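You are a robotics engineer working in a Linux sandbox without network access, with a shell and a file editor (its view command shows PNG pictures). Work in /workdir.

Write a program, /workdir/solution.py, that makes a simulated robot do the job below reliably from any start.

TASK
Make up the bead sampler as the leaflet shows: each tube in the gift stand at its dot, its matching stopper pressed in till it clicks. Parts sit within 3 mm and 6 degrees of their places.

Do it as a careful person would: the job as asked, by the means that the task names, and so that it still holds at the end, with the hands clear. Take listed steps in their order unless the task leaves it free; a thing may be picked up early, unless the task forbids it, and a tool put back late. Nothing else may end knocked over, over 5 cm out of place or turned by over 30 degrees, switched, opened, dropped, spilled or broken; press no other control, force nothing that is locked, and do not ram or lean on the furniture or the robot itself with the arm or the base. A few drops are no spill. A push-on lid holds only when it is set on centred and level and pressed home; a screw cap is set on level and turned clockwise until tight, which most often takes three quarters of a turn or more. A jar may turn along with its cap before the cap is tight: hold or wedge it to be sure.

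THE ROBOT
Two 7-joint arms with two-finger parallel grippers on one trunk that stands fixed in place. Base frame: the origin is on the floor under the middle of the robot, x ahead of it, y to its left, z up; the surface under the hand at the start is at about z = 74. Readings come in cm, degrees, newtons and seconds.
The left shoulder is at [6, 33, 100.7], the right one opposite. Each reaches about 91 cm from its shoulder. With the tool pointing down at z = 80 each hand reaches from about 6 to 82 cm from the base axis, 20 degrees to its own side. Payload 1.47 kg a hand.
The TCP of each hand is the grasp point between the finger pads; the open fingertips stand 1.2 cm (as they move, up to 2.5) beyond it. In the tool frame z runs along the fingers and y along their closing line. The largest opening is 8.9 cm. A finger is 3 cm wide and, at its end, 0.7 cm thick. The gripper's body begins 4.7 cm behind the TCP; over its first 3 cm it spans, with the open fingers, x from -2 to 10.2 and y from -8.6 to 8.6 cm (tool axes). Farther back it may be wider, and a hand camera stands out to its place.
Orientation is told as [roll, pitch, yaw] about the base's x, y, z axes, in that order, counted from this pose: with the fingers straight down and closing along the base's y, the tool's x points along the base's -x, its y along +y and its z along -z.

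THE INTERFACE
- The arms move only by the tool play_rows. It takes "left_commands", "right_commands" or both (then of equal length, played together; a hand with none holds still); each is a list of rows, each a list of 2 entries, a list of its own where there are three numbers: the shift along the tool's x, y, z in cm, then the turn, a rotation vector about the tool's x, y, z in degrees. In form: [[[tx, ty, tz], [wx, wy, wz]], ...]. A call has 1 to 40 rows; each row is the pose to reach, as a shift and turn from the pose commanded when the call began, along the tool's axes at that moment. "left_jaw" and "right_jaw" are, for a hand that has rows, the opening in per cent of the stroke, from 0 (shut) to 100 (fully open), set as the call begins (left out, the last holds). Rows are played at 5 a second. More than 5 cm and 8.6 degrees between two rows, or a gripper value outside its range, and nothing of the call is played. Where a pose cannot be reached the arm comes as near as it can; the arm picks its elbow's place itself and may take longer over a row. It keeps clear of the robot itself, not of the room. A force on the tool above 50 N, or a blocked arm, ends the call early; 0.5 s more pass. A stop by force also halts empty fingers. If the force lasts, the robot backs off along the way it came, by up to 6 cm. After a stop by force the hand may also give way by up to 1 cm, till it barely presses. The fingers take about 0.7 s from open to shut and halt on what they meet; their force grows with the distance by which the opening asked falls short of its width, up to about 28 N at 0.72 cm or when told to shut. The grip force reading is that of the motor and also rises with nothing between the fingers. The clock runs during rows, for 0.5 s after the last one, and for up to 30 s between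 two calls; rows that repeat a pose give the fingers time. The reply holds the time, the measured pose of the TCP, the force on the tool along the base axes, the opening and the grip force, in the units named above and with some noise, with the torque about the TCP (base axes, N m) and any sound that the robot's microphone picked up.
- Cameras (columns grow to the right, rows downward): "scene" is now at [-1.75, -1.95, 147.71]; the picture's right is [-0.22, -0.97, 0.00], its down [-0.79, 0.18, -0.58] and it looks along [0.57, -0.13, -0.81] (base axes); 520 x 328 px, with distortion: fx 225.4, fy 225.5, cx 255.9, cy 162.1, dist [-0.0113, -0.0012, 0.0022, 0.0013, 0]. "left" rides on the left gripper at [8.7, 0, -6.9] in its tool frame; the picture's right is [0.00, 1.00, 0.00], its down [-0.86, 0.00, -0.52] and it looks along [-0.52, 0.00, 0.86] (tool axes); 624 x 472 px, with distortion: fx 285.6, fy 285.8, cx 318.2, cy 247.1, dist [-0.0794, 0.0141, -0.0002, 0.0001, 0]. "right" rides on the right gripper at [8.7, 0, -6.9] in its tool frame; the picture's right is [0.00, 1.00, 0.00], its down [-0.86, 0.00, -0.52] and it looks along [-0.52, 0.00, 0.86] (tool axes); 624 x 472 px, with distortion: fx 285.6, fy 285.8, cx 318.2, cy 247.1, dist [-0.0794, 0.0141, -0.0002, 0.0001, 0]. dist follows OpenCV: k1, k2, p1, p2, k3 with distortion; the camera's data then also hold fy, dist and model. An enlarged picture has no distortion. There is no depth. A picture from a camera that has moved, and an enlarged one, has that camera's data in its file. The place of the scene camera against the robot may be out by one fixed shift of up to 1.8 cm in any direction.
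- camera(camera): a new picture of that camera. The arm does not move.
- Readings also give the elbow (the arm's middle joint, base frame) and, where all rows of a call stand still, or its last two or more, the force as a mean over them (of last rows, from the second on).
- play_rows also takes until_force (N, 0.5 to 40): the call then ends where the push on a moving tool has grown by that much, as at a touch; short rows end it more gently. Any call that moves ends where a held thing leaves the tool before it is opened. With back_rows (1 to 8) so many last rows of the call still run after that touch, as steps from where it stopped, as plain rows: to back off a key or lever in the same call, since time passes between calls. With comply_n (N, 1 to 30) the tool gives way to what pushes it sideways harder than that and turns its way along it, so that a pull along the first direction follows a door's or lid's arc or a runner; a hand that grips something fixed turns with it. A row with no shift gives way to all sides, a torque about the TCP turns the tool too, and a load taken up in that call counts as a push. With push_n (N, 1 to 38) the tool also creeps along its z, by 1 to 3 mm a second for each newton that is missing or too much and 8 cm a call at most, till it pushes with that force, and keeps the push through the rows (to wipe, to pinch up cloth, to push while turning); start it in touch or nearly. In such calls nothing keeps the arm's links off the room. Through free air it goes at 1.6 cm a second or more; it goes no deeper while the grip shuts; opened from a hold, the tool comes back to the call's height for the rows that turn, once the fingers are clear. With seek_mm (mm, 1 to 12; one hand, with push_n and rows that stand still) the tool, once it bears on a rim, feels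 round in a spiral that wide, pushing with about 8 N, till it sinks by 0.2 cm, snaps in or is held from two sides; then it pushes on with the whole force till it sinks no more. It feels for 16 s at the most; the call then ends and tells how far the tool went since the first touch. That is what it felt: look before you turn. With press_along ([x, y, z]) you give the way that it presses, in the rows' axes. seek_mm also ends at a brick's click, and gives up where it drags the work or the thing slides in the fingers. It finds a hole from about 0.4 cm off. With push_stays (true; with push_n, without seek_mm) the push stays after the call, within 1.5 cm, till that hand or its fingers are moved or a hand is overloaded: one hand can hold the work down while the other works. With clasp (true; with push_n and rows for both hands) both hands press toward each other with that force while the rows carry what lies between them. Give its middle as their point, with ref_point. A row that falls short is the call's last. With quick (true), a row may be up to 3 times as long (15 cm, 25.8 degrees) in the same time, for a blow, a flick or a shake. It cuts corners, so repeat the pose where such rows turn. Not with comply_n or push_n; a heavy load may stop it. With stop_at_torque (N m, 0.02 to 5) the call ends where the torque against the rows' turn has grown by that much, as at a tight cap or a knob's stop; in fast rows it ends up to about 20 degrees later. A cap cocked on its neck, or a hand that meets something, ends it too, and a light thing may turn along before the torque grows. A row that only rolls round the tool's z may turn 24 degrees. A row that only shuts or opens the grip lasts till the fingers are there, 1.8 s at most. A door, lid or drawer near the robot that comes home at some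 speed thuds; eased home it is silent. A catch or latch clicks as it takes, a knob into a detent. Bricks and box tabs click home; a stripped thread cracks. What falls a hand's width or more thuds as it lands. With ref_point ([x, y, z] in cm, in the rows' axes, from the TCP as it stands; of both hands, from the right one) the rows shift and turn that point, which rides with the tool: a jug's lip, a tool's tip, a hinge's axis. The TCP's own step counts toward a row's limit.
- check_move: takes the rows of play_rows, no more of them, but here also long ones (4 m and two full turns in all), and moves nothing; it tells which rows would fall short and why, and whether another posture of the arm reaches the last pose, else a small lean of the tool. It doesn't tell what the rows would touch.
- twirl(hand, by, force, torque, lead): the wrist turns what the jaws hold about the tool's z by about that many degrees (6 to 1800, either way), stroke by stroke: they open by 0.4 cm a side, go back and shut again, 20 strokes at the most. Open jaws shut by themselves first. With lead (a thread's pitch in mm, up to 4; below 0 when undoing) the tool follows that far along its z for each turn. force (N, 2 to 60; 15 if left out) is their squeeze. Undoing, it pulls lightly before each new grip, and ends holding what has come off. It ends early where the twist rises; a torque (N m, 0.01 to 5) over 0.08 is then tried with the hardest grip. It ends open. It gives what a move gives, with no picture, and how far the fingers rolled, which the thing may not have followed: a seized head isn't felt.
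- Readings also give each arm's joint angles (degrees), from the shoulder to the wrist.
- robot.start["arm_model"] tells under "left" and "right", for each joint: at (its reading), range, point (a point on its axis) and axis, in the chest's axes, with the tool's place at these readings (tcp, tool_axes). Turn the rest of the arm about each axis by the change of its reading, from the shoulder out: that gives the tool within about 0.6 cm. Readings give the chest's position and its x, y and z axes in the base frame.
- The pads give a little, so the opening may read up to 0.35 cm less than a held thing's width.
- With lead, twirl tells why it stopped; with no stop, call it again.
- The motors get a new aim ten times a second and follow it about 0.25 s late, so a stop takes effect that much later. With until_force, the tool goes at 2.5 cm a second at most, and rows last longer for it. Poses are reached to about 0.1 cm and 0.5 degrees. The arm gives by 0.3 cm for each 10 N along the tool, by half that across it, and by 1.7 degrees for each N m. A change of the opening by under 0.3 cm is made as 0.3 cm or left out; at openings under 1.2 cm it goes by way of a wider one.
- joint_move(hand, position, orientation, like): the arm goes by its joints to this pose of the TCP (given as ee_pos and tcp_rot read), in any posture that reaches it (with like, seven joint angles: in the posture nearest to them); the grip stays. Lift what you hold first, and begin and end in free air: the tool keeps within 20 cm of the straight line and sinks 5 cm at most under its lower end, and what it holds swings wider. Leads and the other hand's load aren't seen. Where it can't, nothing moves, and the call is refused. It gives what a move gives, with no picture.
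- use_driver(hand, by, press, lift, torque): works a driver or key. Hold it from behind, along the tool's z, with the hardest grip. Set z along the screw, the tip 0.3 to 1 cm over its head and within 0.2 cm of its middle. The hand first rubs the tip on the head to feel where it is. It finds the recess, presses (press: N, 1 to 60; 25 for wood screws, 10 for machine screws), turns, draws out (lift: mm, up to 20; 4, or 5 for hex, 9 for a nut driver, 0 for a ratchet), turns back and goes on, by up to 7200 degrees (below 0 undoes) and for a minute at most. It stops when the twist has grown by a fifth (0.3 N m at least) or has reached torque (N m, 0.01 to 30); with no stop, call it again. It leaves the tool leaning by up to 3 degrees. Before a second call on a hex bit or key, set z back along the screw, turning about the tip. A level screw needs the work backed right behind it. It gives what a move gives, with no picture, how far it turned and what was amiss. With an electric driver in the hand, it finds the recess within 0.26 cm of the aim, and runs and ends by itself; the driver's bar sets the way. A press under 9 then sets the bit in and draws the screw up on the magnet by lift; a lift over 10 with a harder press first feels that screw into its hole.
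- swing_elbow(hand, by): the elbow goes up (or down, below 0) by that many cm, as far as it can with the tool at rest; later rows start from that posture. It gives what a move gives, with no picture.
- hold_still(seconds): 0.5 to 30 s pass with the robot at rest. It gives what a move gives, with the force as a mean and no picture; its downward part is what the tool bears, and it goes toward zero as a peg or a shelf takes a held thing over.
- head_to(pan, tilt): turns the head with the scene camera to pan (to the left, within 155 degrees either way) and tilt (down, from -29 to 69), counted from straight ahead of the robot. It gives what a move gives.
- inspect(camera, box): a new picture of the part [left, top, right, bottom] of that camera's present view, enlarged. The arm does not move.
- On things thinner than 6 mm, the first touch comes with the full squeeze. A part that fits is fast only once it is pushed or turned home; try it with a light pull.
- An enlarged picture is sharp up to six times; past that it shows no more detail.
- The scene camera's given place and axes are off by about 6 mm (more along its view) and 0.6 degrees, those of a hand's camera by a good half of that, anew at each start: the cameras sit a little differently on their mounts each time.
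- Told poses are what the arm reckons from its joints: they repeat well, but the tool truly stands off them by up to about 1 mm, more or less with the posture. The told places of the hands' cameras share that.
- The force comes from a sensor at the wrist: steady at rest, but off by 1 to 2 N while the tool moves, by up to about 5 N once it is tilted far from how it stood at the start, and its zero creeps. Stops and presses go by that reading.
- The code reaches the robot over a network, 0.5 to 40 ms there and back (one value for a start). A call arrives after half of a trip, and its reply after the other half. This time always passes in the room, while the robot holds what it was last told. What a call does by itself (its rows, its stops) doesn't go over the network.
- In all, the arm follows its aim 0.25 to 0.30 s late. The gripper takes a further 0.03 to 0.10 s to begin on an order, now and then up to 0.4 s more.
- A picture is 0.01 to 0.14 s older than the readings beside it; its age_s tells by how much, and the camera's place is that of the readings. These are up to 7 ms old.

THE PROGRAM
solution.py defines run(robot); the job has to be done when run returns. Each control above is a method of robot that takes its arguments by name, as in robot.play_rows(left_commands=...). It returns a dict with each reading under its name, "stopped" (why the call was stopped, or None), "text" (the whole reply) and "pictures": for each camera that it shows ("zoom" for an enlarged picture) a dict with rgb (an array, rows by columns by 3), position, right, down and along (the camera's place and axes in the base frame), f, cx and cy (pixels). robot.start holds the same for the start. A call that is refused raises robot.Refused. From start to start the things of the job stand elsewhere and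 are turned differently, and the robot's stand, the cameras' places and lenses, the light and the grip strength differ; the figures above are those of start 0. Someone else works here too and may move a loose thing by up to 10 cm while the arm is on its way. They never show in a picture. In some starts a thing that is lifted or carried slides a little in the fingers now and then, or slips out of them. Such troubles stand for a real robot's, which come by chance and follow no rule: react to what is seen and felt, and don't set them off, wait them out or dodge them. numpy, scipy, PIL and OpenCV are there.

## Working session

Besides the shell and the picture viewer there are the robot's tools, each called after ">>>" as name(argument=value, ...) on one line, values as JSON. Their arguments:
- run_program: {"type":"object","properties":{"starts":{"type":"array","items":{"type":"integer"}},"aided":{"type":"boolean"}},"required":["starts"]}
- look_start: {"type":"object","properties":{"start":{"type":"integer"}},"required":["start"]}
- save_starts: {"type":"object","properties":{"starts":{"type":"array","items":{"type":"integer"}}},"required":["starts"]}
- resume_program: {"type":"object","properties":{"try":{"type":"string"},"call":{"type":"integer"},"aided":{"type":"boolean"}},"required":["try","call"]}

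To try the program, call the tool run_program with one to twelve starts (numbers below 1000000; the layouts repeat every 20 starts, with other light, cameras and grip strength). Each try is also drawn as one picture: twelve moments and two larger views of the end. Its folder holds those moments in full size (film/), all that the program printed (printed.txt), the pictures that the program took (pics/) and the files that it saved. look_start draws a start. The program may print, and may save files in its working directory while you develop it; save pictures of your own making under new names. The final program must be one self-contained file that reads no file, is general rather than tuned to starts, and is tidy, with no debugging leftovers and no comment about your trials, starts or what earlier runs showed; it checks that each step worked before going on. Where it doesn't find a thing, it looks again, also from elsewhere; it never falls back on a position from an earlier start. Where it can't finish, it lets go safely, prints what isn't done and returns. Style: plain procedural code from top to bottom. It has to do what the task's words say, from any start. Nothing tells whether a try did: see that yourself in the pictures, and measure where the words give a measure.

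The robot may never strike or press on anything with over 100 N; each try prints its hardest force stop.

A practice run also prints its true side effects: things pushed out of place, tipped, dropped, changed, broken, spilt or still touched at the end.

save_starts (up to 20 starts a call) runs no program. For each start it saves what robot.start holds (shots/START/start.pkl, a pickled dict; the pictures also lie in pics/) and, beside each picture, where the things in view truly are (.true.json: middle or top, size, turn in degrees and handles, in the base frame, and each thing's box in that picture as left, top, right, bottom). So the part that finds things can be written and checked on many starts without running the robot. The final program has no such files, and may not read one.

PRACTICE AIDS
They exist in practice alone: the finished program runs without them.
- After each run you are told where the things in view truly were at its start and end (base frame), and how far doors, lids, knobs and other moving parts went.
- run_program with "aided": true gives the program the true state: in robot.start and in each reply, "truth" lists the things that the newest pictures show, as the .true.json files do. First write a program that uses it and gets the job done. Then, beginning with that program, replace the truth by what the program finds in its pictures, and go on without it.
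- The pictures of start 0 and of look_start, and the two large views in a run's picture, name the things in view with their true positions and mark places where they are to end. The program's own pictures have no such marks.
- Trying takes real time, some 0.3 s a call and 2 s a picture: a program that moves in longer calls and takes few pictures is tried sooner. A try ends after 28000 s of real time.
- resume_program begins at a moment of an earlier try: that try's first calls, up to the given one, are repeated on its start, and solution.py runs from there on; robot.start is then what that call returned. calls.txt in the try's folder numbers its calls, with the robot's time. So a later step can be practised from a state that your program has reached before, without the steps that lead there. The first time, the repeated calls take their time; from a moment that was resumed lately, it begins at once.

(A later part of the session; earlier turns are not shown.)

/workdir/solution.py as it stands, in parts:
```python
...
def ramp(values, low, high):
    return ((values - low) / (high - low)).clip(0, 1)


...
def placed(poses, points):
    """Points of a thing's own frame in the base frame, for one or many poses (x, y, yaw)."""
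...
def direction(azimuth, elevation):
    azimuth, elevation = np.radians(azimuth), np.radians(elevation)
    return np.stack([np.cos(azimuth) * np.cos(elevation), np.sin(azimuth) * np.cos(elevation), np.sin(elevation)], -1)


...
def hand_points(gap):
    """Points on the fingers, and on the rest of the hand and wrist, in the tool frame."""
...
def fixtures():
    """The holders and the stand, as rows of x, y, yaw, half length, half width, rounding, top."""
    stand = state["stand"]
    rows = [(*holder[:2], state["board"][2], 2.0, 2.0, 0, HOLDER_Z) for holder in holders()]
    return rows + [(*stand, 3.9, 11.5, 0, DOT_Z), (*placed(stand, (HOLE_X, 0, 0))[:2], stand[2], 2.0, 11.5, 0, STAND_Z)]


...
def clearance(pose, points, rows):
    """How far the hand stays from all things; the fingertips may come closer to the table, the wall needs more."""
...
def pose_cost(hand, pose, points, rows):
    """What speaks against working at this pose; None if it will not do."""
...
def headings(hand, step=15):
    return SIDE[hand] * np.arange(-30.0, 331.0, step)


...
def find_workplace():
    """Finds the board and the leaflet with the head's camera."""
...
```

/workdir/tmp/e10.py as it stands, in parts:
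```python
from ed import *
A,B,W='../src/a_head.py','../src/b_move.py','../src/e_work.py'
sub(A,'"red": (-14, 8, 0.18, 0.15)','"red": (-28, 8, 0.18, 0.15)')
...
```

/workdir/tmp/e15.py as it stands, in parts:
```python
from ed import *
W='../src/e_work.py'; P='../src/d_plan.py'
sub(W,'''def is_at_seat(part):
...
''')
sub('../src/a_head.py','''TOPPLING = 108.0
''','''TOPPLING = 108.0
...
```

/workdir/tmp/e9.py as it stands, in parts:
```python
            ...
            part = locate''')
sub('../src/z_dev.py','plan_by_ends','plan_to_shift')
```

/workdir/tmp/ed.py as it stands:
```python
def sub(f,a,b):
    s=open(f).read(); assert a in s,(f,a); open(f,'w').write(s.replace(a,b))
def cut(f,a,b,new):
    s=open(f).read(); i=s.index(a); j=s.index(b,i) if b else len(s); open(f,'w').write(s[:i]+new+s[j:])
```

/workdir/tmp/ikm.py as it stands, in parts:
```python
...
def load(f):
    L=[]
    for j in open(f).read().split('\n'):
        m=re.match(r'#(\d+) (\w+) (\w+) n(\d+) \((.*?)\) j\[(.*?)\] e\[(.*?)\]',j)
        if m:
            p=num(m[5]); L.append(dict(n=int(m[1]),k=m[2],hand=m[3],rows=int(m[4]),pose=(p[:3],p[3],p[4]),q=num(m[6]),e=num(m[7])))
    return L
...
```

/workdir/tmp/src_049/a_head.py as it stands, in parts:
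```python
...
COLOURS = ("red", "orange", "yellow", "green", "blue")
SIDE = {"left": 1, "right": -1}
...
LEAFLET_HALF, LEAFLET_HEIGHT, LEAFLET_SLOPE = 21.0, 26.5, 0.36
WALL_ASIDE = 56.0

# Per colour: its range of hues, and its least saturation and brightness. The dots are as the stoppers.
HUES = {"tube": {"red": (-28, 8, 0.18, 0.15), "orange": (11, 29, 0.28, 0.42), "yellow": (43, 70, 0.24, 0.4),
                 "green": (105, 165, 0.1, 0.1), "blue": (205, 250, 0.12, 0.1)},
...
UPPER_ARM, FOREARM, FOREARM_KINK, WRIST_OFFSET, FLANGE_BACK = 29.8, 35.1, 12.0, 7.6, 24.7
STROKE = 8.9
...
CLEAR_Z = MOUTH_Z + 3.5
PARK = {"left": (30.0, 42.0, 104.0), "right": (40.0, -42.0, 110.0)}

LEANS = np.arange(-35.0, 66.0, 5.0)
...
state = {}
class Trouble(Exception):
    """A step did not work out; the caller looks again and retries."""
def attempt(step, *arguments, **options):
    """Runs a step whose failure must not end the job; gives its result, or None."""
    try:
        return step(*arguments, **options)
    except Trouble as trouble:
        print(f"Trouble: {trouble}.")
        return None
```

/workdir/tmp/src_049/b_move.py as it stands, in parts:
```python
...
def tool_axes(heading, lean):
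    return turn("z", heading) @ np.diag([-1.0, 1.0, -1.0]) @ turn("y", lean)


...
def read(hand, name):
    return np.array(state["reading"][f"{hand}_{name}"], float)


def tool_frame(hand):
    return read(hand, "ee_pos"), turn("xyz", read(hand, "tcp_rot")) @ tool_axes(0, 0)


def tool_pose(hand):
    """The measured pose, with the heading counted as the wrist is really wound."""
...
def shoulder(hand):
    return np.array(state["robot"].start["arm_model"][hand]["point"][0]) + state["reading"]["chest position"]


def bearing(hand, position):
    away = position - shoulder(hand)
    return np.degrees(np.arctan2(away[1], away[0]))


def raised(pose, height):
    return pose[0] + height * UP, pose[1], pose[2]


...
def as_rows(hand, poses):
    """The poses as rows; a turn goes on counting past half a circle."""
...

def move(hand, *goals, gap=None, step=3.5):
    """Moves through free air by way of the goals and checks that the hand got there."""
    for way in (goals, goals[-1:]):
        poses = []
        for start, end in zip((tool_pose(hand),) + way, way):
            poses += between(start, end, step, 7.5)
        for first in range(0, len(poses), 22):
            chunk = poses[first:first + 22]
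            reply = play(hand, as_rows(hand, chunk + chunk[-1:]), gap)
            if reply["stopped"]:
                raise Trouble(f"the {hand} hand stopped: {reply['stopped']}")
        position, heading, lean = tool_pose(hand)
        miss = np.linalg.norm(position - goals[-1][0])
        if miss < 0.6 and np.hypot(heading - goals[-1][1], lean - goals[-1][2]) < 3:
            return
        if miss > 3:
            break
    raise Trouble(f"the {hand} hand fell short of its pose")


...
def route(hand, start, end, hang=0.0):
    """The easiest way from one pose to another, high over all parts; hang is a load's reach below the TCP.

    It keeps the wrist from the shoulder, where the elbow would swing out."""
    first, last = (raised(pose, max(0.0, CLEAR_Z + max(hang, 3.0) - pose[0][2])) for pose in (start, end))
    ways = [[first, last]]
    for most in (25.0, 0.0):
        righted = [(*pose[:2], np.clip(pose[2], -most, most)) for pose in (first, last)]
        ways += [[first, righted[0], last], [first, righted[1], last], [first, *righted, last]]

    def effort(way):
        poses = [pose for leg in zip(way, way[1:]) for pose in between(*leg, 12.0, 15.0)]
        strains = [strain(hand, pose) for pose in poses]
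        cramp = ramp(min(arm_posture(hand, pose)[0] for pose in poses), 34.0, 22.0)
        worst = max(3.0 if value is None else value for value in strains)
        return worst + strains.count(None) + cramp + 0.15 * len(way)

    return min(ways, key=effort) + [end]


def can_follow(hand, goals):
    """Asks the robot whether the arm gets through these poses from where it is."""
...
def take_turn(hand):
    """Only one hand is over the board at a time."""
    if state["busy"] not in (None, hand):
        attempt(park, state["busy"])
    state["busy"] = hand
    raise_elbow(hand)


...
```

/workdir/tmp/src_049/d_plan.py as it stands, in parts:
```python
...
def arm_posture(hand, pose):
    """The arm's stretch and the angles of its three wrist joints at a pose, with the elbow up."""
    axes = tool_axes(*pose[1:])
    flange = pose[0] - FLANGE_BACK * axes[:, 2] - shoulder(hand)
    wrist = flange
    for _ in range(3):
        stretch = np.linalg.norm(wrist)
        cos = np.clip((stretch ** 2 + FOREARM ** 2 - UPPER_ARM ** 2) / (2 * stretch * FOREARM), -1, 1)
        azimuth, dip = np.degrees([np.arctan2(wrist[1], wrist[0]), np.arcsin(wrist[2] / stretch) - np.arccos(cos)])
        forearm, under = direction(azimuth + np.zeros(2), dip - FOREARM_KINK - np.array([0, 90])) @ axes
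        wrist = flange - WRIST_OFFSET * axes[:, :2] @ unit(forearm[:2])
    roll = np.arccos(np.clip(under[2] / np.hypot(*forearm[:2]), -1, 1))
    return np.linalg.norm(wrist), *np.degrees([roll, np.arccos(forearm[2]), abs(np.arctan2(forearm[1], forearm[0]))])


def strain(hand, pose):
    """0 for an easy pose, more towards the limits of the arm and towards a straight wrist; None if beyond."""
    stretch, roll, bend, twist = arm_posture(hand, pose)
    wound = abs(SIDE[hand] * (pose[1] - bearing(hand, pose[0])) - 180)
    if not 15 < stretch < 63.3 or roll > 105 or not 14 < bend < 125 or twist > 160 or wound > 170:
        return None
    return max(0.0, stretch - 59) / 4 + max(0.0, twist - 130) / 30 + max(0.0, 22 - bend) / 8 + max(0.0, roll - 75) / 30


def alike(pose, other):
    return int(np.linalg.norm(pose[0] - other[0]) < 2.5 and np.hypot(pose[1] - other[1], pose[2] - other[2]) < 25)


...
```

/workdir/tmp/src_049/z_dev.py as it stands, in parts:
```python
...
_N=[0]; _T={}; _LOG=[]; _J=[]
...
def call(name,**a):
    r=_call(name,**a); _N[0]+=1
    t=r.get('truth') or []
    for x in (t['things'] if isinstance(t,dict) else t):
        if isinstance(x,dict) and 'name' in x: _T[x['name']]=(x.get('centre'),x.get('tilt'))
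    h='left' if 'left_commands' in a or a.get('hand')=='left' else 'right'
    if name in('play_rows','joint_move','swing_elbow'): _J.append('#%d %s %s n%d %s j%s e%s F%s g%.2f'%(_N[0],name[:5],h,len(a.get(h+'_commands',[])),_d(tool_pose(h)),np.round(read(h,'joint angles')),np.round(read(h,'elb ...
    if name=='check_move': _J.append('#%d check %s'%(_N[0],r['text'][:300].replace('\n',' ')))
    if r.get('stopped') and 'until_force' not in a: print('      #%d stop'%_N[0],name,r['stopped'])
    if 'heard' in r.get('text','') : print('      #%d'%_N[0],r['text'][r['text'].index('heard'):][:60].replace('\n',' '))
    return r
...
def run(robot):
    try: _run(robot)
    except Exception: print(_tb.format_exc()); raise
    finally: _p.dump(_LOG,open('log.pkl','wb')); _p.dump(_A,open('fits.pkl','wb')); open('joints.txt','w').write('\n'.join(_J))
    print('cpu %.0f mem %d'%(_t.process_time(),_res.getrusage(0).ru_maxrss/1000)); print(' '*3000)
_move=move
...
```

```bash
cd /workdir && grep -n "def own_place" -A6 src/*.py; grep -l "64.7 ,  3.6" runs/*/printed.txt; cd tmp && python3 - <<'EOF'
from ed import *
sub('../src/a_head.py','WALL_ASIDE = 56.0\n','''WALL_ASIDE = 56.0
# In the frame of the board: where the right elbow meets the wall (y), and the shelf on that wall (x, y).
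ELBOW_AT_WALL, ELBOW_AT_SHELF = -50.5, (-68.0, -34.0)
''')
sub('../src/a_head.py','"right": (40.0, -42.0, 110.0)}','"right": (48.0, -42.0, 110.0)}')
sub('../src/b_move.py','''def move(hand, *goals, gap=None, step=3.5):''','''def arm_at(hand, angles):
    """The joints' axes, a point on each, and the tool's frame, at these joint angles."""
    model = state["robot"].start["arm_model"][hand]
    turned, shift, axes, points = np.eye(3), np.array(state["reading"]["chest position"]), [], []
    for axis, point, angle in zip(np.array(model["axis"]), np.array(model["point"]), angles - model["at"]):
        axes.append(turned @ axis)
        points.append(turned @ point + shift)
        turned = turned @ Rotation.from_rotvec(angle * axis, degrees=True).as_matrix()
        shift = points[-1] - turned @ point
    return np.array(axes), np.array(points), turned @ model["tcp"] + shift, turned @ np.transpose(model["tool_axes"])


def elbow_room(elbow):
    ahead, aside = elbow[:2] - state["board"][:2]
    return min(aside - ELBOW_AT_WALL, max(ahead - ELBOW_AT_SHELF[0], aside - ELBOW_AT_SHELF[1]))


def elbow_rooms(hand, poses):
    """The room that the elbow will have at each of the poses; the arm turns its joints as little as it can."""
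    angles, rooms = read(hand, "joint angles"), []
    for pose in poses:
        for _ in range(3):
            axes, points, position, tool = arm_at(hand, angles)
            jacobian = np.hstack([np.cross(axes, position - points) / 100, axes]).T
            miss = np.r_[(pose[0] - position) / 100, Rotation.from_matrix(tool_axes(*pose[1:]) @ tool.T).as_rotvec()]
            angles = angles + np.degrees(jacobian.T @ np.linalg.solve(jacobian @ jacobian.T + 1e-4 * np.eye(6), miss))
        rooms.append(elbow_room(points[3]))
    return np.array(rooms)


def safe_stretch(hand, poses):
    """The first of the poses, as far as the elbow has ample room; where that runs out, the elbow is raised."""
    rooms = elbow_rooms(hand, poses)
    if rooms[0] < 6.0:
        attempt(call, "swing_elbow", hand=hand, by=15)
        rooms = elbow_rooms(hand, poses)
        if rooms[0] < min(2.5, elbow_room(read(hand, "elbow")) - 0.3):
            raise Trouble(f"the {hand} elbow would come too near the wall")
    return poses[:1] + [pose for pose, least in zip(poses[1:], np.minimum.accumulate(rooms)[1:]) if least >= 6.0]


def move(hand, *goals, gap=None, step=3.5):''')
sub('../src/b_move.py','''        for first in range(0, len(poses), 22):
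            chunk = poses[first:first + 22]
            reply = play(hand, as_rows(hand, chunk + chunk[-1:]), gap)
''','''        while poses:
            chunk = safe_stretch(hand, poses[:22])
            poses = poses[len(chunk):]
            reply = play(hand, as_rows(hand, chunk + chunk[-1:]), gap)
''')
sub('../src/b_move.py','''    It keeps the wrist from the shoulder, where the elbow would swing out."""''','''    It keeps the hand from the wall, and the wrist from the shoulder, where the elbow would swing out."""''')
sub('../src/b_move.py','''    def effort(way):
''','''    points, rows = hand_points(STROKE), np.array(fixtures())

    def effort(way):
''')
sub('../src/b_move.py','''        worst = max(3.0 if value is None else value for value in strains)
        return worst + strains.count(None) + cramp + 0.15 * len(way)''','''        squeeze = 6 * ramp(min(clearance(pose, points, rows) for pose in poses), 0.25, -0.5)
        worst = max(3.0 if value is None else value for value in strains)
        return worst + strains.count(None) + cramp + squeeze + 0.15 * len(way)''')
sub('../src/b_move.py','''        ways += [[first, righted[0], last], [first, righted[1], last], [first, *righted, last]]

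    points,''','''        ways += [[first, righted[0], last], [first, righted[1], last], [first, *righted, last]]
    points,''')
sub('../src/z_dev.py','''    if 'heard' in''','''    for _l in r.get('text','').split('\\n'):
        if 'leant' in _l or ('hardest' in _l and _l not in _H): _H.add(_l); print('LEANT #%d'%_N[0],name,_l,read(h,'elbow'))
    if 'board' in state and 'right_elbow' in r:
        _R[0]=min(_R[0],(round(float(elbow_room(read('right','elbow'))),1),_N[0]))
    if 'heard' in''')
sub('../src/z_dev.py','_N=[0];','_H=set(); _R=[(99,0)]; _N=[0];')
sub('../src/z_dev.py',"print('cpu %.0f mem %d'","print('least elbow room',_R[0]); print('cpu %.0f mem %d'")
open('../src/z_dev.py','a').write('''
_ss=safe_stretch
def safe_stretch(hand,poses):
    n=_N[0]; e=read(hand,'elbow'); r=_ss(hand,poses)
    if _N[0]>n or len(r)<len(poses): print('      #%d GUARD'%_N[0],hand,'swung' if _N[0]>n else '',len(r),'of',len(poses),e,'->',read(hand,'elbow'),elbow_rooms(hand,poses).round(1))
    _P[hand]=elbow_rooms(hand,r)[-1]
    return r
_P={}; _play=play; _E=[0]
def play(hand,*a,**k):
    p=_P.pop(hand,None); r=_play(hand,*a,**k)
    if p is not None and hand=='right' and abs(p-elbow_room(read(hand,'elbow')))>1.5: print('      #%d MISPREDICTED'%_N[0],p,elbow_room(read(hand,'elbow')),read(hand,'joint angles'))
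    return r
''')
EOF
cd .. ; cat > tmp/stress.py <<'EOF'

def run(robot):
    def job(robot):
        state.update(robot=robot, reading=robot.start, busy=None, held=None, order=COLOURS, parts={}, done=set(), clicked=set(), failed=[], blocked=[],
                 white={}, lens={}, mount={name: np.zeros(6) for name in ("scene", *SIDE)})
        for hand in SIDE:
            position, axes = tool_frame(hand); picture = robot.start["pictures"][hand]
            state["lens"][hand] = (axes.T @ (picture["position"] - position), np.array([picture[name] for name in ("right", "down", "along")]) @ axes)
        for hand in SIDE: attempt(park, hand)
        find_workplace()
        rng=np.random.default_rng(int(abs(read('left','joint angles')[0])*100+state['board'][0]*1000))
        pts,rows=hand_points(3.5),np.array(fixtures())
        n=0
        while n<45:
            hand='right' if n%9<8 else 'left'
            if rng.random()<0.25:
                t=placed(state['board'],(rng.uniform(-21,10),SIDE[hand]*rng.uniform(-10,50),0))
                pose=attempt(viewpoint,hand,t,rng.choice([91.,100.]),SIDE[hand]*rng.uniform(15,240),rng.choice([-7,0,7]))
                if not pose: continue
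            else:
                pose=placed(state['board'],(rng.uniform(-16,12),SIDE[hand]*rng.uniform(-25,50),90.0)),rng.choice(headings(hand)),rng.choice(LEANS)
                c=pose_cost(hand,pose,pts,rows)
                if c is None or c>3: continue
            take_turn(hand)
            if not can_follow(hand,route(hand,tool_pose(hand),pose)): continue
            n+=1
            attempt(travel,hand,pose)
            if rng.random()<0.4: attempt(park,hand)
    global _run
    _run=job; _devrun(robot)
EOF
sed -i '1a _devrun=run' tmp/stress.py; sh build.sh tmp/stress.py; python3 - <<'EOF'
import sys; sys.path.insert(0,'/workdir'); sys.path.insert(0,'/workdir/tmp')
import solution as s, pickle, numpy as np, ikm
class Rb: pass
for i in (0,7,19):
    r=Rb(); r.start=pickle.load(open(f'/workdir/shots/{i}/start.pkl','rb')); s.state.update(robot=r,reading=r.start,board=np.array([55,-2,0.]))
    for h in s.SIDE:
        q=s.read(h,'joint angles')+7
        a=s.arm_at(h,q); b=ikm.fk(h,q); print(np.abs(a[2]-b[0]).max().round(2),np.abs(a[3]-b[1]).max().round(3), s.arm_at(h,q-7)[1][3].round(1),s.read(h,'elbow'))
EOF
```

```text
src/c_tparts.py:164:def own_place(pose, points):
src/c_tparts.py-165-    """The x and y of points in a thing's own frame."""
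src/c_tparts.py-166-    return (points[..., :2] - pose[:2]) @ turn("z", pose[2])[:2, :2]
src/c_tparts.py-167-
src/c_tparts.py-168-
src/c_tparts.py-169-def floor_under(points):
src/c_tparts.py-170-    """The height of the board or the table under the points."""
runs/015_start107/printed.txt
0.0 0.0 [  4.3  34.4 130.4] [  4.29  34.4  130.39]
0.0 0.0 [  8.2 -44.8 128. ] [  8.2  -44.71 127.99]
0.01 0.0 [  5.1  38.4 130. ] [  5.1  38.4 130. ]
0.01 0.0 [  8.2 -51.3 124.1] [  8.3  -51.31 124.11]
0.03 0.0 [  3.2  36.9 130.1] [  3.2   36.89 130.1 ]
0.02 0.0 [  7.9 -45.4 127.7] [  7.89 -45.51 127.69]
```

>>> run_program(starts=[507,508,511,506,519,518], aided=true)

```text
start 507: the program ran to its end; ended at 358 s after 169 calls; force stops 0; side effects: none; picture: runs/054_start507/film.png
truly, at the start (base frame, cm): red bead tube middle [71.5, 11.5, 79.2], turned -90.0 degrees; orange bead tube middle [58.2, 18.8, 78.9], turned 6.0 degrees; yellow bead tube middle [60.1, 5.1, 78.9], turned -71.0 degrees; green bead tube middle [74.7, 7.7, 78.9], turned 166.0 degrees; blue bead tube middle [69.8, 23.3, 77.7], turned 110.0 degrees; red stopper middle [56.4, -37.3, 76.2], turned 35.0 degrees; orange stopper middle [73.4, -30.0, 76.2], turned -94.0 degrees; yellow stopper middle [66.5, -32.3, 76.2], turned 84.0 degrees; green stopper middle [74.5, -43.9, 76.2], turned 116.0 degrees; blue stopper middle [58.8, -27.0, 76.2], turned -170.0 degrees; cream project board middle [65.0, -12.0, 75.8], turned -90.0 degrees; walnut gift stand middle [67.5, -12.0, 77.0], turned -90.0 degrees
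truly, at the end (base frame, cm): red bead tube middle [71.5, 11.5, 79.2], turned -90.0 degrees; orange bead tube middle [58.2, 18.8, 78.9], turned 6.0 degrees; yellow bead tube middle [60.1, 5.1, 78.9], turned -71.0 degrees; green bead tube middle [74.7, 7.7, 78.9], turned 166.0 degrees; blue bead tube middle [69.8, 23.3, 77.7], turned 110.0 degrees; red stopper middle [56.4, -37.3, 76.2], turned 35.0 degrees; orange stopper middle [73.4, -30.0, 76.2], turned -94.0 degrees; yellow stopper middle [66.5, -32.3, 76.2], turned 84.0 degrees; green stopper middle [74.5, -43.9, 76.2], turned 116.0 degrees; blue stopper middle [58.8, -27.0, 76.2], turned -170.0 degrees; leaflet middle [94.2, -3.7, 87.3], turned -90.0 degrees; walnut gift stand middle [67.5, -12.0, 77.0], turned -90.0 degrees; cream project board middle [65.0, -12.0, 75.8], turned -90.0 degrees

start 508: the program ran to its end; ended at 352 s after 169 calls; force stops 0; side effects: none; picture: runs/054_start508/film.png
truly, at the start (base frame, cm): red bead tube middle [61.5, 26.5, 79.2], turned -90.0 degrees; orange bead tube middle [53.0, 29.2, 79.2], turned -90.0 degrees; yellow bead tube middle [45.5, 25.1, 78.9], turned 90.0 degrees; green bead tube middle [61.5, 21.0, 79.2], turned -90.0 degrees; blue bead tube middle [61.5, 32.0, 79.2], turned -90.0 degrees; red stopper middle [49.3, -29.3, 76.2], turned 31.0 degrees; orange stopper middle [55.4, -13.6, 76.2], turned -59.0 degrees; yellow stopper middle [57.0, -20.0, 76.2], turned -90.0 degrees; green stopper middle [59.9, -34.4, 75.0], turned -16.0 degrees; blue stopper middle [48.6, -16.1, 76.2], turned -173.0 degrees; cream project board middle [55.0, 3.0, 75.8], turned -90.0 degrees; walnut gift stand middle [57.5, 3.0, 77.0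], turned -90.0 degrees
truly, at the end (base frame, cm): red bead tube middle [61.5, 26.5, 79.2], turned -90.0 degrees; orange bead tube middle [53.0, 29.2, 79.2], turned -90.0 degrees; yellow bead tube middle [45.5, 25.1, 78.9], turned 90.0 degrees; green bead tube middle [61.5, 21.0, 79.2], turned -90.0 degrees; blue bead tube middle [61.5, 32.0, 79.2], turned -90.0 degrees; red stopper middle [49.3, -29.3, 76.2], turned 31.0 degrees; orange stopper middle [55.4, -13.6, 76.2], turned -59.0 degrees; yellow stopper middle [57.0, -20.0, 76.2], turned -90.0 degrees; green stopper middle [59.9, -34.4, 75.0], turned -16.0 degrees; blue stopper middle [48.6, -16.1, 76.2], turned -173.0 degrees; cream project board middle [55.0, 3.0, 75.8], turned -90.0 degrees; walnut gift stand middle [57.5, 3.0, 77.0], turned -90.0 degrees; leaflet middle [85.9, 13.9, 87.3], turned -98.0 degrees

start 511: the program ran to its end; ended at 324 s after 162 calls; force stops 0; side effects: none; picture: runs/054_start511/film.png
truly, at the start (base frame, cm): red bead tube middle [64.8, 25.0, 78.9], turned -162.0 degrees; orange bead tube middle [52.1, 33.1, 78.9], turned 115.0 degrees; yellow bead tube middle [45.5, 25.8, 78.9], turned -173.0 degrees; green bead tube middle [64.6, 18.4, 78.9], turned -58.0 degrees; blue bead tube middle [64.3, 38.7, 77.7], turned -158.0 degrees; red stopper middle [44.6, -22.9, 76.2], turned -119.0 degrees; orange stopper middle [62.4, -16.7, 76.2], turned 155.0 degrees; yellow stopper middle [54.8, -18.4, 76.2], turned 82.0 degrees; green stopper middle [59.7, -25.0, 76.2], turned 135.0 degrees; blue stopper middle [41.1, -12.7, 76.2], turned 169.0 degrees; cream project board middle [55.0, 3.0, 75.8], turned -90.0 degrees; walnut gift stand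 middle [57.5, 3.0, 77.0], turned -90.0 degrees
truly, at the end (base frame, cm): red bead tube middle [64.8, 25.0, 78.9], turned -162.0 degrees; orange bead tube middle [52.1, 33.1, 78.9], turned 115.0 degrees; yellow bead tube middle [45.5, 25.8, 78.9], turned -173.0 degrees; green bead tube middle [64.6, 18.4, 78.9], turned -58.0 degrees; blue bead tube middle [64.3, 38.7, 77.7], turned -158.0 degrees; red stopper middle [44.6, -22.9, 76.2], turned -119.0 degrees; orange stopper middle [62.4, -16.7, 76.2], turned 155.0 degrees; yellow stopper middle [54.8, -18.4, 76.2], turned 82.0 degrees; green stopper middle [59.7, -25.0, 76.2], turned 135.0 degrees; blue stopper middle [41.1, -12.7, 76.2], turned 169.0 degrees; cream project board middle [55.0, 3.0, 75.8], turned -90.0 degrees; walnut gift stand middle [57.5, 3.0, 77.0], turned -90.0 degrees

start 506: the program ran to its end; ended at 288 s after 141 calls; force stops 0; side effects: none; picture: runs/054_start506/film.png
truly, at the start (base frame, cm): red bead tube middle [71.5, 16.5, 79.2], turned -90.0 degrees; orange bead tube middle [52.2, 15.9, 78.9], turned 124.0 degrees; yellow bead tube middle [56.4, 9.3, 78.9], turned 71.0 degrees; green bead tube middle [67.8, 9.6, 78.9], turned 28.0 degrees; blue bead tube middle [71.5, 22.0, 79.2], turned -90.0 degrees; red stopper middle [54.3, -33.9, 76.2], turned 142.0 degrees; orange stopper middle [67.8, -21.8, 76.2], turned -109.0 degrees; yellow stopper middle [67.0, -30.0, 76.2], turned -90.0 degrees; green stopper middle [69.5, -42.7, 75.0], turned -12.0 degrees; blue stopper middle [59.4, -17.8, 76.2], turned -102.0 degrees; walnut gift stand middle [67.5, -7.0, 77.0], turned -90.0 degrees; cream project board middle [65.0, -7.0, 75.8], turned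 -90.0 degrees
truly, at the end (base frame, cm): red bead tube middle [71.5, 16.5, 79.2], turned -90.0 degrees; orange bead tube middle [52.2, 15.9, 78.9], turned 124.0 degrees; yellow bead tube middle [56.4, 9.3, 78.9], turned 71.0 degrees; green bead tube middle [67.8, 9.6, 78.9], turned 28.0 degrees; blue bead tube middle [71.5, 22.0, 79.2], turned -90.0 degrees; red stopper middle [54.3, -33.9, 76.2], turned 142.0 degrees; orange stopper middle [67.8, -21.8, 76.2], turned -109.0 degrees; yellow stopper middle [67.0, -30.0, 76.2], turned -90.0 degrees; green stopper middle [69.5, -42.7, 75.0], turned -12.0 degrees; blue stopper middle [59.4, -17.8, 76.2], turned -102.0 degrees; walnut gift stand middle [67.5, -7.0, 77.0], turned -90.0 degrees; cream project board middle [65.0, -7.0, 75.8], turned -90.0 degrees; leaflet middle [96.4, -9.0, 87.3], turned -91.0 degrees

start 519: the program ran to its end; ended at 337 s after 171 calls; force stops 0; side effects: none; picture: runs/054_start519/film.png
truly, at the start (base frame, cm): red bead tube middle [61.5, 21.5, 79.2], turned -90.0 degrees; orange bead tube middle [52.5, 28.8, 78.9], turned -173.0 degrees; yellow bead tube middle [46.1, 14.0, 78.9], turned 126.0 degrees; green bead tube middle [61.5, 16.0, 79.2], turned -90.0 degrees; blue bead tube middle [60.5, 31.0, 78.9], turned -29.0 degrees; red stopper middle [53.5, -41.0, 75.0], turned 144.0 degrees; orange stopper middle [64.9, -14.4, 76.2], turned -53.0 degrees; yellow stopper middle [57.0, -25.0, 76.2], turned -90.0 degrees; green stopper middle [59.8, -31.4, 76.2], turned 52.0 degrees; blue stopper middle [51.7, -23.0, 76.2], turned 12.0 degrees; walnut gift stand middle [57.5, -2.0, 77.0], turned -90.0 degrees; cream project board middle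 [55.0, -2.0, 75.8], turned -90.0 degrees
truly, at the end (base frame, cm): red bead tube middle [61.5, 21.5, 79.2], turned -90.0 degrees; orange bead tube middle [52.5, 28.8, 78.9], turned -173.0 degrees; yellow bead tube middle [46.1, 14.0, 78.9], turned 126.0 degrees; green bead tube middle [61.5, 16.0, 79.2], turned -90.0 degrees; blue bead tube middle [60.5, 31.0, 78.9], turned -29.0 degrees; red stopper middle [53.5, -41.0, 75.0], turned 144.0 degrees; orange stopper middle [64.9, -14.4, 76.2], turned -53.0 degrees; yellow stopper middle [57.0, -25.0, 76.2], turned -90.0 degrees; green stopper middle [59.8, -31.4, 76.2], turned 52.0 degrees; blue stopper middle [51.7, -23.0, 76.2], turned 12.0 degrees; cream project board middle [55.0, -2.0, 75.8], turned -90.0 degrees; walnut gift stand middle [57.5, -2.0, 77.0], turned -90.0 degrees

start 518: the program ran to its end; ended at 344 s after 172 calls; force stops 0; side effects: none; picture: runs/054_start518/film.png
truly, at the start (base frame, cm): red bead tube middle [56.5, 26.5, 79.2], turned -90.0 degrees; orange bead tube middle [40.6, 26.9, 78.9], turned 97.0 degrees; yellow bead tube middle [42.2, 19.3, 78.9], turned 143.0 degrees; green bead tube middle [56.5, 21.0, 79.2], turned -90.0 degrees; blue bead tube middle [56.5, 32.0, 79.2], turned -90.0 degrees; red stopper middle [41.2, -26.5, 76.2], turned -149.0 degrees; orange stopper middle [48.5, -19.1, 76.2], turned -116.0 degrees; yellow stopper middle [54.5, -20.9, 76.2], turned -106.0 degrees; green stopper middle [57.9, -25.3, 76.2], turned -74.0 degrees; blue stopper middle [36.4, -13.1, 76.2], turned -133.0 degrees; walnut gift stand middle [52.5, 3.0, 77.0], turned -90.0 degrees; cream project board middle [50.0, 3.0, 75.8], turned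 -90.0 degrees
truly, at the end (base frame, cm): red bead tube middle [56.5, 26.5, 79.2], turned -90.0 degrees; orange bead tube middle [40.6, 26.9, 78.9], turned 97.0 degrees; yellow bead tube middle [42.2, 19.3, 78.9], turned 143.0 degrees; green bead tube middle [56.5, 21.0, 79.2], turned -90.0 degrees; blue bead tube middle [56.5, 32.0, 79.2], turned -90.0 degrees; red stopper middle [41.2, -26.5, 76.2], turned -149.0 degrees; orange stopper middle [48.5, -19.1, 76.2], turned -116.0 degrees; yellow stopper middle [54.5, -20.9, 76.2], turned -106.0 degrees; green stopper middle [57.9, -25.3, 76.2], turned -74.0 degrees; blue stopper middle [36.4, -13.1, 76.2], turned -133.0 degrees
```

```bash
cd /workdir && for d in runs/054_*; do echo == $d; grep -v '^ *$' $d/printed.txt | cut -c1-330; done
```

```text
== runs/054_start506
  #4 9s find_workplace (array([63.82, -5.13, -0.64]), array([86.1 , -6.98, -2.44])) [0.1]
least elbow room (6.4, 85)
cpu 6 mem 113
== runs/054_start507
  #5 7s find_workplace (array([ 65.88, -14.09,   0.34]), array([86.18, -5.71,  0.08])) [0.1]
      #55 GUARD right  15 of 22 [ 21.7  -13.39 116.7 ] -> [ 21.7  -13.39 116.7 ] [34.7 32.6 30.3 27.7 25.1 22.5 20.  17.6 15.5 13.6 11.9 10.3  8.8  7.4  6.1  5.4  5.5  5.8  6.1  6.6  7.1  7.6]
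least elbow room (7.5, 56)
cpu 8 mem 113
== runs/054_start508
  #4 5s find_workplace (array([54.44,  4.56, -0.37]), array([76.55, 16.43, -8.25])) [0.1]
      #95 GUARD right  20 of 22 [  9.79 -27.69 129.7 ] -> [  9.79 -27.69 129.7 ] [18.2 17.4 16.8 16.5 16.3 15.1 14.  12.9 12.  11.1 10.3  9.5  8.8  8.2  7.7  7.2  6.8  6.5  6.3  6.1  6.   5.9]
least elbow room (6.4, 96)
cpu 7 mem 113
== runs/054_start511
  #3 4s find_workplace (array([55.86,  1.83,  0.12]), array([76.67, 13.15, -0.63])) [0.1]
      #142 GUARD right  10 of 17 [ 20.9  -24.39 125.  ] -> [ 20.9  -24.39 125.  ] [24.2 22.1 20.5 19.4 18.5 17.6 14.6 11.6  8.9  6.3  4.   2.2  3.4  5.   6.8  8.7 10.8]
      #144 GUARD right swung 1 of 7 [ -6.01 -31.4  127.91] -> [ -4.6  -35.09 128.5 ] [5.1 2.9 1.1 0.5 2.2 4.2 6.3]
      #146 GUARD right swung 1 of 6 [ -7.   -35.21 127.38] -> [ -7.  -35.1 127.4] [3.  1.2 0.1 1.9 3.8 5.9]
      #148 MOVE ([41.46  3.63 89.86], -134.65, -15.10) [ 21.2  26.1  29.9  95.7 -11.9  77.    9.2] -> ['([41.46  3.63 90.  ], -134.65, -15.10)', '([ 33.49 -42.5   92.2 ], -240.00, 30.00)'] got ([ 35.97 -28.04  91.52], -207.13, 15.90) [  0.1  15.9 152.9] [  8.1 -40.6   7.8 164.   -7.9  44.8  46.8] [ -9.1  -34.41 126.29] 
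Trouble: the right elbow would come too near the wall.
      #150 GUARD right swung 1 of 9 [ -9.1  -34.41 126.29] -> [ -9.1  -34.41 126.29] [ 3.   5.8  8.8 11.9 14.5 15.4 16.4 17.5 18.6]
      #152 GUARD right swung 1 of 8 [ -9.1  -34.41 126.29] -> [ -9.1  -34.41 126.29] [ 5.8  8.8 11.9 14.5 15.4 16.4 17.5 18.6]
least elbow room (3.0, 147)
cpu 7 mem 113
== runs/054_start518
  #3 4s find_workplace (array([52.42,  4.59, -0.2 ]), array([72.01, 17.05, -0.17])) [0.1]
      #110 GUARD right  8 of 11 [ 11.89 -34.6  129.8 ] -> [ 11.89 -34.6  129.8 ] [11.4 13.6 15.9 17.8 17.7 14.8 11.9  8.8  5.9  4.1  3. ]
      #112 GUARD right swung 1 of 3 [ -6.91 -24.51 126.21] -> [ -6.71 -32.1  127.6 ] [6.4 3.9 1.8]
      #114 GUARD right swung 1 of 2 [ -9.2  -32.71 126.31] -> [ -9.2  -32.71 126.31] [3.9 1.8]
      #116 MOVE ([ 53.08 -43.83  90.02], -60.10, -14.70) [ -44.3    2.1   35.2  129.6  -19.3   41.  -115.3] -> ['([ 53.08 -43.83  90.02], -60.10, -14.70)', '([ 27.18 -25.91  91.  ], -45.00, 0.00)'] got ([ 29.71 -27.64  90.96], -46.60, -1.70) [  0.   -1.7 -46.6] [   5.2  -46.7    8.7  164.2    5.5   61.4 -124.8] [-11.68 -33.79 12
Trouble: the right elbow would come too near the wall.
      #118 GUARD right swung 1 of 12 [-11.68 -33.79 124.62] -> [-11.68 -33.79 124.62] [ 3.8  8.1 12.2 14.1 14.4 14.5 14.5 14.6 14.7 15.  15.4 16.2]
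least elbow room (3.8, 115)
cpu 7 mem 113
== runs/054_start519
  #5 6s find_workplace (array([53.34, -0.67,  0.52]), array([73.59, -3.87,  5.19])) [0.1]
      #24 GUARD right  11 of 18 [  1.01 -33.11 129.99] -> [  1.01 -33.11 129.99] [15.6 14.6 13.5 12.5 11.5 10.5  9.6  8.7  7.9  7.2  6.5  6.   5.5  5.6  6.3  7.2  8.   8.8]
      #26 GUARD right swung 1 of 7 [ -8.2  -31.1  126.81] -> [ -8.2  -31.1  126.81] [6.  5.5 5.7 6.5 7.3 8.1 8.9]
      #28 GUARD right swung 1 of 6 [ -8.69 -30.41 126.5 ] -> [ -8.59 -30.39 126.49] [5.5 5.7 6.5 7.3 8.1 8.9]
      #30 GUARD right swung 1 of 5 [ -9.21 -29.71 126.1 ] -> [ -9.21 -29.71 126.1 ] [5.7 6.5 7.3 8.1 8.9]
least elbow room (5.4, 29)
cpu 7 mem 113
```

```bash
cd /workdir/tmp && python3 - <<'EOF'
from ed import *
sub('../src/d_plan.py','''    """The arm's stretch and the angles of its three wrist joints at a pose, with the elbow up."""''','''    """The arm's stretch, the angles of its three wrist joints and its elbow's place at a pose, with the elbow up."""''')
sub('../src/d_plan.py','''    return np.linalg.norm(wrist), *np.degrees([roll, np.arccos(forearm[2]), abs(np.arctan2(forearm[1], forearm[0]))])
''','''    joints = np.degrees([roll, np.arccos(forearm[2]), abs(np.arctan2(forearm[1], forearm[0]))])
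    return np.linalg.norm(wrist), *joints, shoulder(hand) + wrist - FOREARM * direction(azimuth, dip)
''')
cut('../src/d_plan.py','''    stretch, roll, bend, twist = arm_posture(hand, pose)''','''

def alike''','''    stretch, roll, bend, twist, elbow = arm_posture(hand, pose)
    wound, room = abs(SIDE[hand] * (pose[1] - bearing(hand, pose[0])) - 180), elbow_room(elbow)
    if not 15 < stretch < 63.3 or roll > 105 or not 14 < bend < 125 or twist > 160 or wound > 170 or room < LEAST_ROOM:
        return None
    excesses = (stretch - 59) / 4, (twist - 130) / 30, (22 - bend) / 8, (roll - 75) / 30, (AMPLE_ROOM - room) / 4
    return sum(max(0.0, excess) for excess in excesses)
''')
sub('../src/a_head.py','''ELBOW_AT_WALL, ELBOW_AT_SHELF = -50.5, (-68.0, -34.0)
''','''ELBOW_AT_WALL, ELBOW_AT_SHELF = -50.5, (-68.0, -34.0)
LEAST_ROOM, AMPLE_ROOM = 2.5, 6.0
''')
cut('../src/b_move.py','''    if rooms[0] < 6.0:''','''

def move(''','''    if rooms[0] < AMPLE_ROOM:
        attempt(call, "swing_elbow", hand=hand, by=15)
        rooms = elbow_rooms(hand, poses)
        if rooms[0] < min(LEAST_ROOM, elbow_room(read(hand, "elbow")) - 0.3):
            raise Trouble(f"the {hand} elbow would come too near the wall")
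    return poses[:max(1, np.sum(np.minimum.accumulate(rooms) >= AMPLE_ROOM))]
''')
sub('../src/b_move.py','''    ways = [[first, last]]
''','''    middle = [(a + b) / 2 for a, b in zip(first, last)]
    ways = [[first, last], [first, (middle[0] + (12.0, 0.0, 0.0), *middle[1:]), last]]
''')
sub('stress.py',"n<45","n<70")
sub('stress.py',"""            else:
                pose=placed""","""            elif rng.random()<0.4:
                pose=placed(state['board'],(rng.uniform(-14,0),SIDE[hand]*rng.uniform(-22,10),90.0)),rng.choice(headings(hand)),rng.uniform(45,65)
                c=pose_cost(hand,pose,pts,rows)
                if c is None or c>3: continue
            else:
                pose=placed""")
sub('stress.py',"rng.random()<0.4: attempt(park","rng.random()<0.5: attempt(park")
EOF
cd .. && sh build.sh tmp/stress.py && python3 - <<'EOF'
import sys; sys.path.insert(0,'/workdir'); sys.path.insert(0,'/workdir/tmp')
import solution as s, pickle, numpy as np, ikm
class Rb: pass
r=Rb(); r.start=pickle.load(open(f'/workdir/shots/0/start.pkl','rb')); s.state.update(robot=r,reading=r.start,board=np.array([55,-2,0.]))
for x in [x for x in ikm.load('/workdir/runs/054_start511/joints.txt') if x['hand']=='right' and x['k']=='swing'][:14]:
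    print(x['e'],s.arm_posture('right',x['pose'])[4].round(0),x['q'][2])
EOF
```

```text
(no output)
```

>>> run_program(starts=[528,531,526,539,538,523], aided=true)

```text
start 528: the program ran to its end; ended at 611 s after 289 calls; force stops 0; side effects: none; picture: runs/055_start528/film.png
truly, at the start (base frame, cm): red bead tube middle [61.5, 26.5, 79.2], turned -90.0 degrees; orange bead tube middle [53.0, 29.2, 79.2], turned -90.0 degrees; yellow bead tube middle [45.5, 25.1, 78.9], turned 90.0 degrees; green bead tube middle [61.5, 21.0, 79.2], turned -90.0 degrees; blue bead tube middle [61.5, 32.0, 79.2], turned -90.0 degrees; red stopper middle [49.3, -29.3, 76.2], turned 31.0 degrees; orange stopper middle [55.4, -13.6, 76.2], turned -59.0 degrees; yellow stopper middle [57.0, -20.0, 76.2], turned -90.0 degrees; green stopper middle [59.9, -34.4, 75.0], turned -16.0 degrees; blue stopper middle [48.6, -16.1, 76.2], turned -173.0 degrees; walnut gift stand middle [57.5, 3.0, 77.0], turned -90.0 degrees; cream project board middle [55.0, 3.0, 75.8], turned -90.0 degrees; leaflet middle [85.9, 13.9, 87.3], turned -98.0 degrees
truly, at the end (base frame, cm): red bead tube middle [61.5, 26.5, 79.2], turned -90.0 degrees; orange bead tube middle [53.0, 29.2, 79.2], turned -90.0 degrees; yellow bead tube middle [45.5, 25.1, 78.9], turned 90.0 degrees; green bead tube middle [61.5, 21.0, 79.2], turned -90.0 degrees; blue bead tube middle [61.5, 32.0, 79.2], turned -90.0 degrees; red stopper middle [49.3, -29.3, 76.2], turned 31.0 degrees; orange stopper middle [55.4, -13.6, 76.2], turned -59.0 degrees; yellow stopper middle [57.0, -20.0, 76.2], turned -90.0 degrees; green stopper middle [59.9, -34.4, 75.0], turned -16.0 degrees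; blue stopper middle [48.6, -16.1, 76.2], turned -173.0 degrees; cream project board middle [55.0, 3.0, 75.8], turned -90.0 degrees; walnut gift stand middle [57.5, 3.0, 77.0], turned -90.0 degrees; leaflet middle [85.9, 13.9, 87.3], turned -98.0 degrees

start 531: the program ran to its end; ended at 546 s after 255 calls; force stops 0; side effects: none; picture: runs/055_start531/film.png
truly, at the start (base frame, cm): red bead tube middle [64.8, 25.0, 78.9], turned -162.0 degrees; orange bead tube middle [52.1, 33.1, 78.9], turned 114.0 degrees; yellow bead tube middle [45.5, 25.8, 78.9], turned -173.0 degrees; green bead tube middle [64.6, 18.4, 78.9], turned -58.0 degrees; blue bead tube middle [64.3, 38.7, 77.7], turned -158.0 degrees; red stopper middle [44.6, -22.9, 76.2], turned -119.0 degrees; orange stopper middle [62.4, -16.7, 76.2], turned 155.0 degrees; yellow stopper middle [54.8, -18.4, 76.2], turned 82.0 degrees; green stopper middle [59.7, -25.0, 76.2], turned 134.0 degrees; blue stopper middle [41.1, -12.7, 76.2], turned 169.0 degrees; walnut gift stand middle [57.5, 3.0, 77.0], turned -90.0 degrees; cream project board middle [55.0, 3.0, 75.8], turned -90.0 degrees
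truly, at the end (base frame, cm): red bead tube middle [64.8, 25.0, 78.9], turned -162.0 degrees; orange bead tube middle [52.1, 33.1, 78.9], turned 114.0 degrees; yellow bead tube middle [45.5, 25.8, 78.9], turned -173.0 degrees; green bead tube middle [64.6, 18.4, 78.9], turned -58.0 degrees; blue bead tube middle [64.3, 38.7, 77.7], turned -158.0 degrees; red stopper middle [44.6, -22.9, 76.2], turned -119.0 degrees; orange stopper middle [62.4, -16.7, 76.2], turned 155.0 degrees; yellow stopper middle [54.8, -18.4, 76.2], turned 82.0 degrees; green stopper middle [59.7, -25.0, 76.2], turned 134.0 degrees; blue stopper middle [41.1, -12.7, 76.2], turned 169.0 degrees; walnut gift stand middle [57.5, 3.0, 77.0], turned -90.0 degrees; cream project board middle [55.0, 3.0, 75.8], turned -90.0 degrees

start 526: the program ran to its end; ended at 512 s after 253 calls; force stops 0; side effects: none; picture: runs/055_start526/film.png
truly, at the start (base frame, cm): red bead tube middle [71.5, 16.5, 79.2], turned -90.0 degrees; orange bead tube middle [52.2, 15.9, 78.9], turned 124.0 degrees; yellow bead tube middle [56.4, 9.3, 78.9], turned 71.0 degrees; green bead tube middle [67.8, 9.6, 78.9], turned 28.0 degrees; blue bead tube middle [71.5, 22.0, 79.2], turned -90.0 degrees; red stopper middle [54.3, -33.9, 76.2], turned 142.0 degrees; orange stopper middle [67.8, -21.8, 76.2], turned -109.0 degrees; yellow stopper middle [67.0, -30.0, 76.2], turned -90.0 degrees; green stopper middle [69.5, -42.7, 75.0], turned -12.0 degrees; blue stopper middle [59.4, -17.8, 76.2], turned -102.0 degrees; walnut gift stand middle [67.5, -7.0, 77.0], turned -90.0 degrees; cream project board middle [65.0, -7.0, 75.8], turned -90.0 degrees
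truly, at the end (base frame, cm): red bead tube middle [71.5, 16.5, 79.2], turned -90.0 degrees; orange bead tube middle [52.2, 15.9, 78.9], turned 124.0 degrees; yellow bead tube middle [56.4, 9.3, 78.9], turned 71.0 degrees; green bead tube middle [67.8, 9.6, 78.9], turned 28.0 degrees; blue bead tube middle [71.5, 22.0, 79.2], turned -90.0 degrees; red stopper middle [54.3, -33.9, 76.2], turned 142.0 degrees; orange stopper middle [67.8, -21.8, 76.2], turned -109.0 degrees; yellow stopper middle [67.0, -30.0, 76.2], turned -90.0 degrees; green stopper middle [69.5, -42.7, 75.0], turned -12.0 degrees; blue stopper middle [59.4, -17.8, 76.2], turned -102.0 degrees

start 539: the program ran to its end; ended at 597 s after 275 calls; force stops 0; side effects: none; picture: runs/055_start539/film.png
truly, at the start (base frame, cm): red bead tube middle [61.5, 21.5, 79.2], turned -90.0 degrees; orange bead tube middle [52.5, 28.8, 78.9], turned -173.0 degrees; yellow bead tube middle [46.1, 14.0, 78.9], turned 126.0 degrees; green bead tube middle [61.5, 16.0, 79.2], turned -90.0 degrees; blue bead tube middle [60.5, 31.0, 78.9], turned -29.0 degrees; red stopper middle [53.5, -41.0, 75.0], turned 144.0 degrees; orange stopper middle [64.9, -14.4, 76.2], turned -53.0 degrees; yellow stopper middle [57.0, -25.0, 76.2], turned -90.0 degrees; green stopper middle [59.8, -31.4, 76.2], turned 52.0 degrees; blue stopper middle [51.7, -23.0, 76.2], turned 12.0 degrees; walnut gift stand middle [57.5, -2.0, 77.0], turned -90.0 degrees; cream project board middle [55.0, -2.0, 75.8], turned -90.0 degrees
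truly, at the end (base frame, cm): red bead tube middle [61.5, 21.5, 79.2], turned -90.0 degrees; orange bead tube middle [52.5, 28.8, 78.9], turned -173.0 degrees; yellow bead tube middle [46.1, 14.0, 78.9], turned 126.0 degrees; green bead tube middle [61.5, 16.0, 79.2], turned -90.0 degrees; blue bead tube middle [60.5, 31.0, 78.9], turned -29.0 degrees; red stopper middle [53.5, -41.0, 75.0], turned 144.0 degrees; orange stopper middle [64.9, -14.4, 76.2], turned -53.0 degrees; yellow stopper middle [57.0, -25.0, 76.2], turned -90.0 degrees; green stopper middle [59.8, -31.4, 76.2], turned 52.0 degrees; blue stopper middle [51.7, -23.0, 76.2], turned 12.0 degrees; walnut gift stand middle [57.5, -2.0, 77.0], turned -90.0 degrees; cream project board middle [55.0, -2.0, 75.8], turned -90.0 degrees; leaflet middle [85.0, -4.2, 87.3], turned -85.0 degrees

start 538: the program ran to its end; ended at 628 s after 299 calls; force stops 0; side effects: none; picture: runs/055_start538/film.png
truly, at the start (base frame, cm): red bead tube middle [56.5, 26.5, 79.2], turned -90.0 degrees; orange bead tube middle [40.6, 26.9, 78.9], turned 97.0 degrees; yellow bead tube middle [42.2, 19.3, 78.9], turned 142.0 degrees; green bead tube middle [56.5, 21.0, 79.2], turned -90.0 degrees; blue bead tube middle [56.5, 32.0, 79.2], turned -90.0 degrees; red stopper middle [41.2, -26.5, 76.2], turned -149.0 degrees; orange stopper middle [48.5, -19.1, 76.2], turned -116.0 degrees; yellow stopper middle [54.5, -20.9, 76.2], turned -106.0 degrees; green stopper middle [57.9, -25.3, 76.2], turned -74.0 degrees; blue stopper middle [36.4, -13.1, 76.2], turned -133.0 degrees; walnut gift stand middle [52.5, 3.0, 77.0], turned -90.0 degrees; cream project board middle [50.0, 3.0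, 75.8], turned -90.0 degrees; leaflet middle [78.5, 15.5, 87.3], turned -90.0 degrees
truly, at the end (base frame, cm): red bead tube middle [56.5, 26.5, 79.2], turned -90.0 degrees; orange bead tube middle [40.6, 26.9, 78.9], turned 97.0 degrees; yellow bead tube middle [42.2, 19.3, 78.9], turned 142.0 degrees; green bead tube middle [56.5, 21.0, 79.2], turned -90.0 degrees; blue bead tube middle [56.5, 32.0, 79.2], turned -90.0 degrees; red stopper middle [41.2, -26.5, 76.2], turned -149.0 degrees; orange stopper middle [48.5, -19.1, 76.2], turned -116.0 degrees; yellow stopper middle [54.5, -20.9, 76.2], turned -106.0 degrees; green stopper middle [57.9, -25.3, 76.2], turned -74.0 degrees; blue stopper middle [36.4, -13.1, 76.2], turned -133.0 degrees

start 523: the program ran to its end; ended at 593 s after 273 calls; force stops 0; side effects: none; picture: runs/055_start523/film.png
truly, at the start (base frame, cm): red bead tube middle [51.5, 21.5, 79.2], turned -90.0 degrees; orange bead tube middle [33.8, 26.8, 78.9], turned 175.0 degrees; yellow bead tube middle [32.5, 21.0, 78.9], turned 11.0 degrees; green bead tube middle [51.5, 16.0, 79.2], turned -90.0 degrees; blue bead tube middle [53.8, 30.3, 78.9], turned -100.0 degrees; red stopper middle [34.4, -27.7, 76.2], turned 0.0 degrees; orange stopper middle [51.0, -20.0, 76.2], turned -90.0 degrees; yellow stopper middle [47.0, -25.0, 76.2], turned -90.0 degrees; green stopper middle [49.1, -33.5, 76.2], turned -80.0 degrees; blue stopper middle [37.4, -12.5, 76.2], turned 79.0 degrees; walnut gift stand middle [47.5, -2.0, 77.0], turned -90.0 degrees; cream project board middle [45.0, -2.0, 75.8], turned -90.0 degrees; leaflet middle [71.8, -13.5, 87.3], turned -89.0 degrees
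truly, at the end (base frame, cm): red bead tube middle [51.5, 21.5, 79.2], turned -90.0 degrees; orange bead tube middle [33.8, 26.8, 78.9], turned 175.0 degrees; yellow bead tube middle [32.5, 21.0, 78.9], turned 11.0 degrees; green bead tube middle [51.5, 16.0, 79.2], turned -90.0 degrees; blue bead tube middle [53.8, 30.3, 78.9], turned -100.0 degrees; red stopper middle [34.4, -27.7, 76.2], turned 0.0 degrees; orange stopper middle [51.0, -20.0, 76.2], turned -90.0 degrees; yellow stopper middle [47.0, -25.0, 76.2], turned -90.0 degrees; green stopper middle [49.1, -33.5, 76.2], turned -80.0 degrees; blue stopper middle [37.4, -12.5, 76.2], turned 79.0 degrees; walnut gift stand middle [47.5, -2.0, 77.0], turned -90.0 degrees; cream project board middle [45.0, -2.0, 75.8], turned -90.0 degrees; leaflet middle [71.8, -13.5, 87.3], turned -89.0 degrees
```

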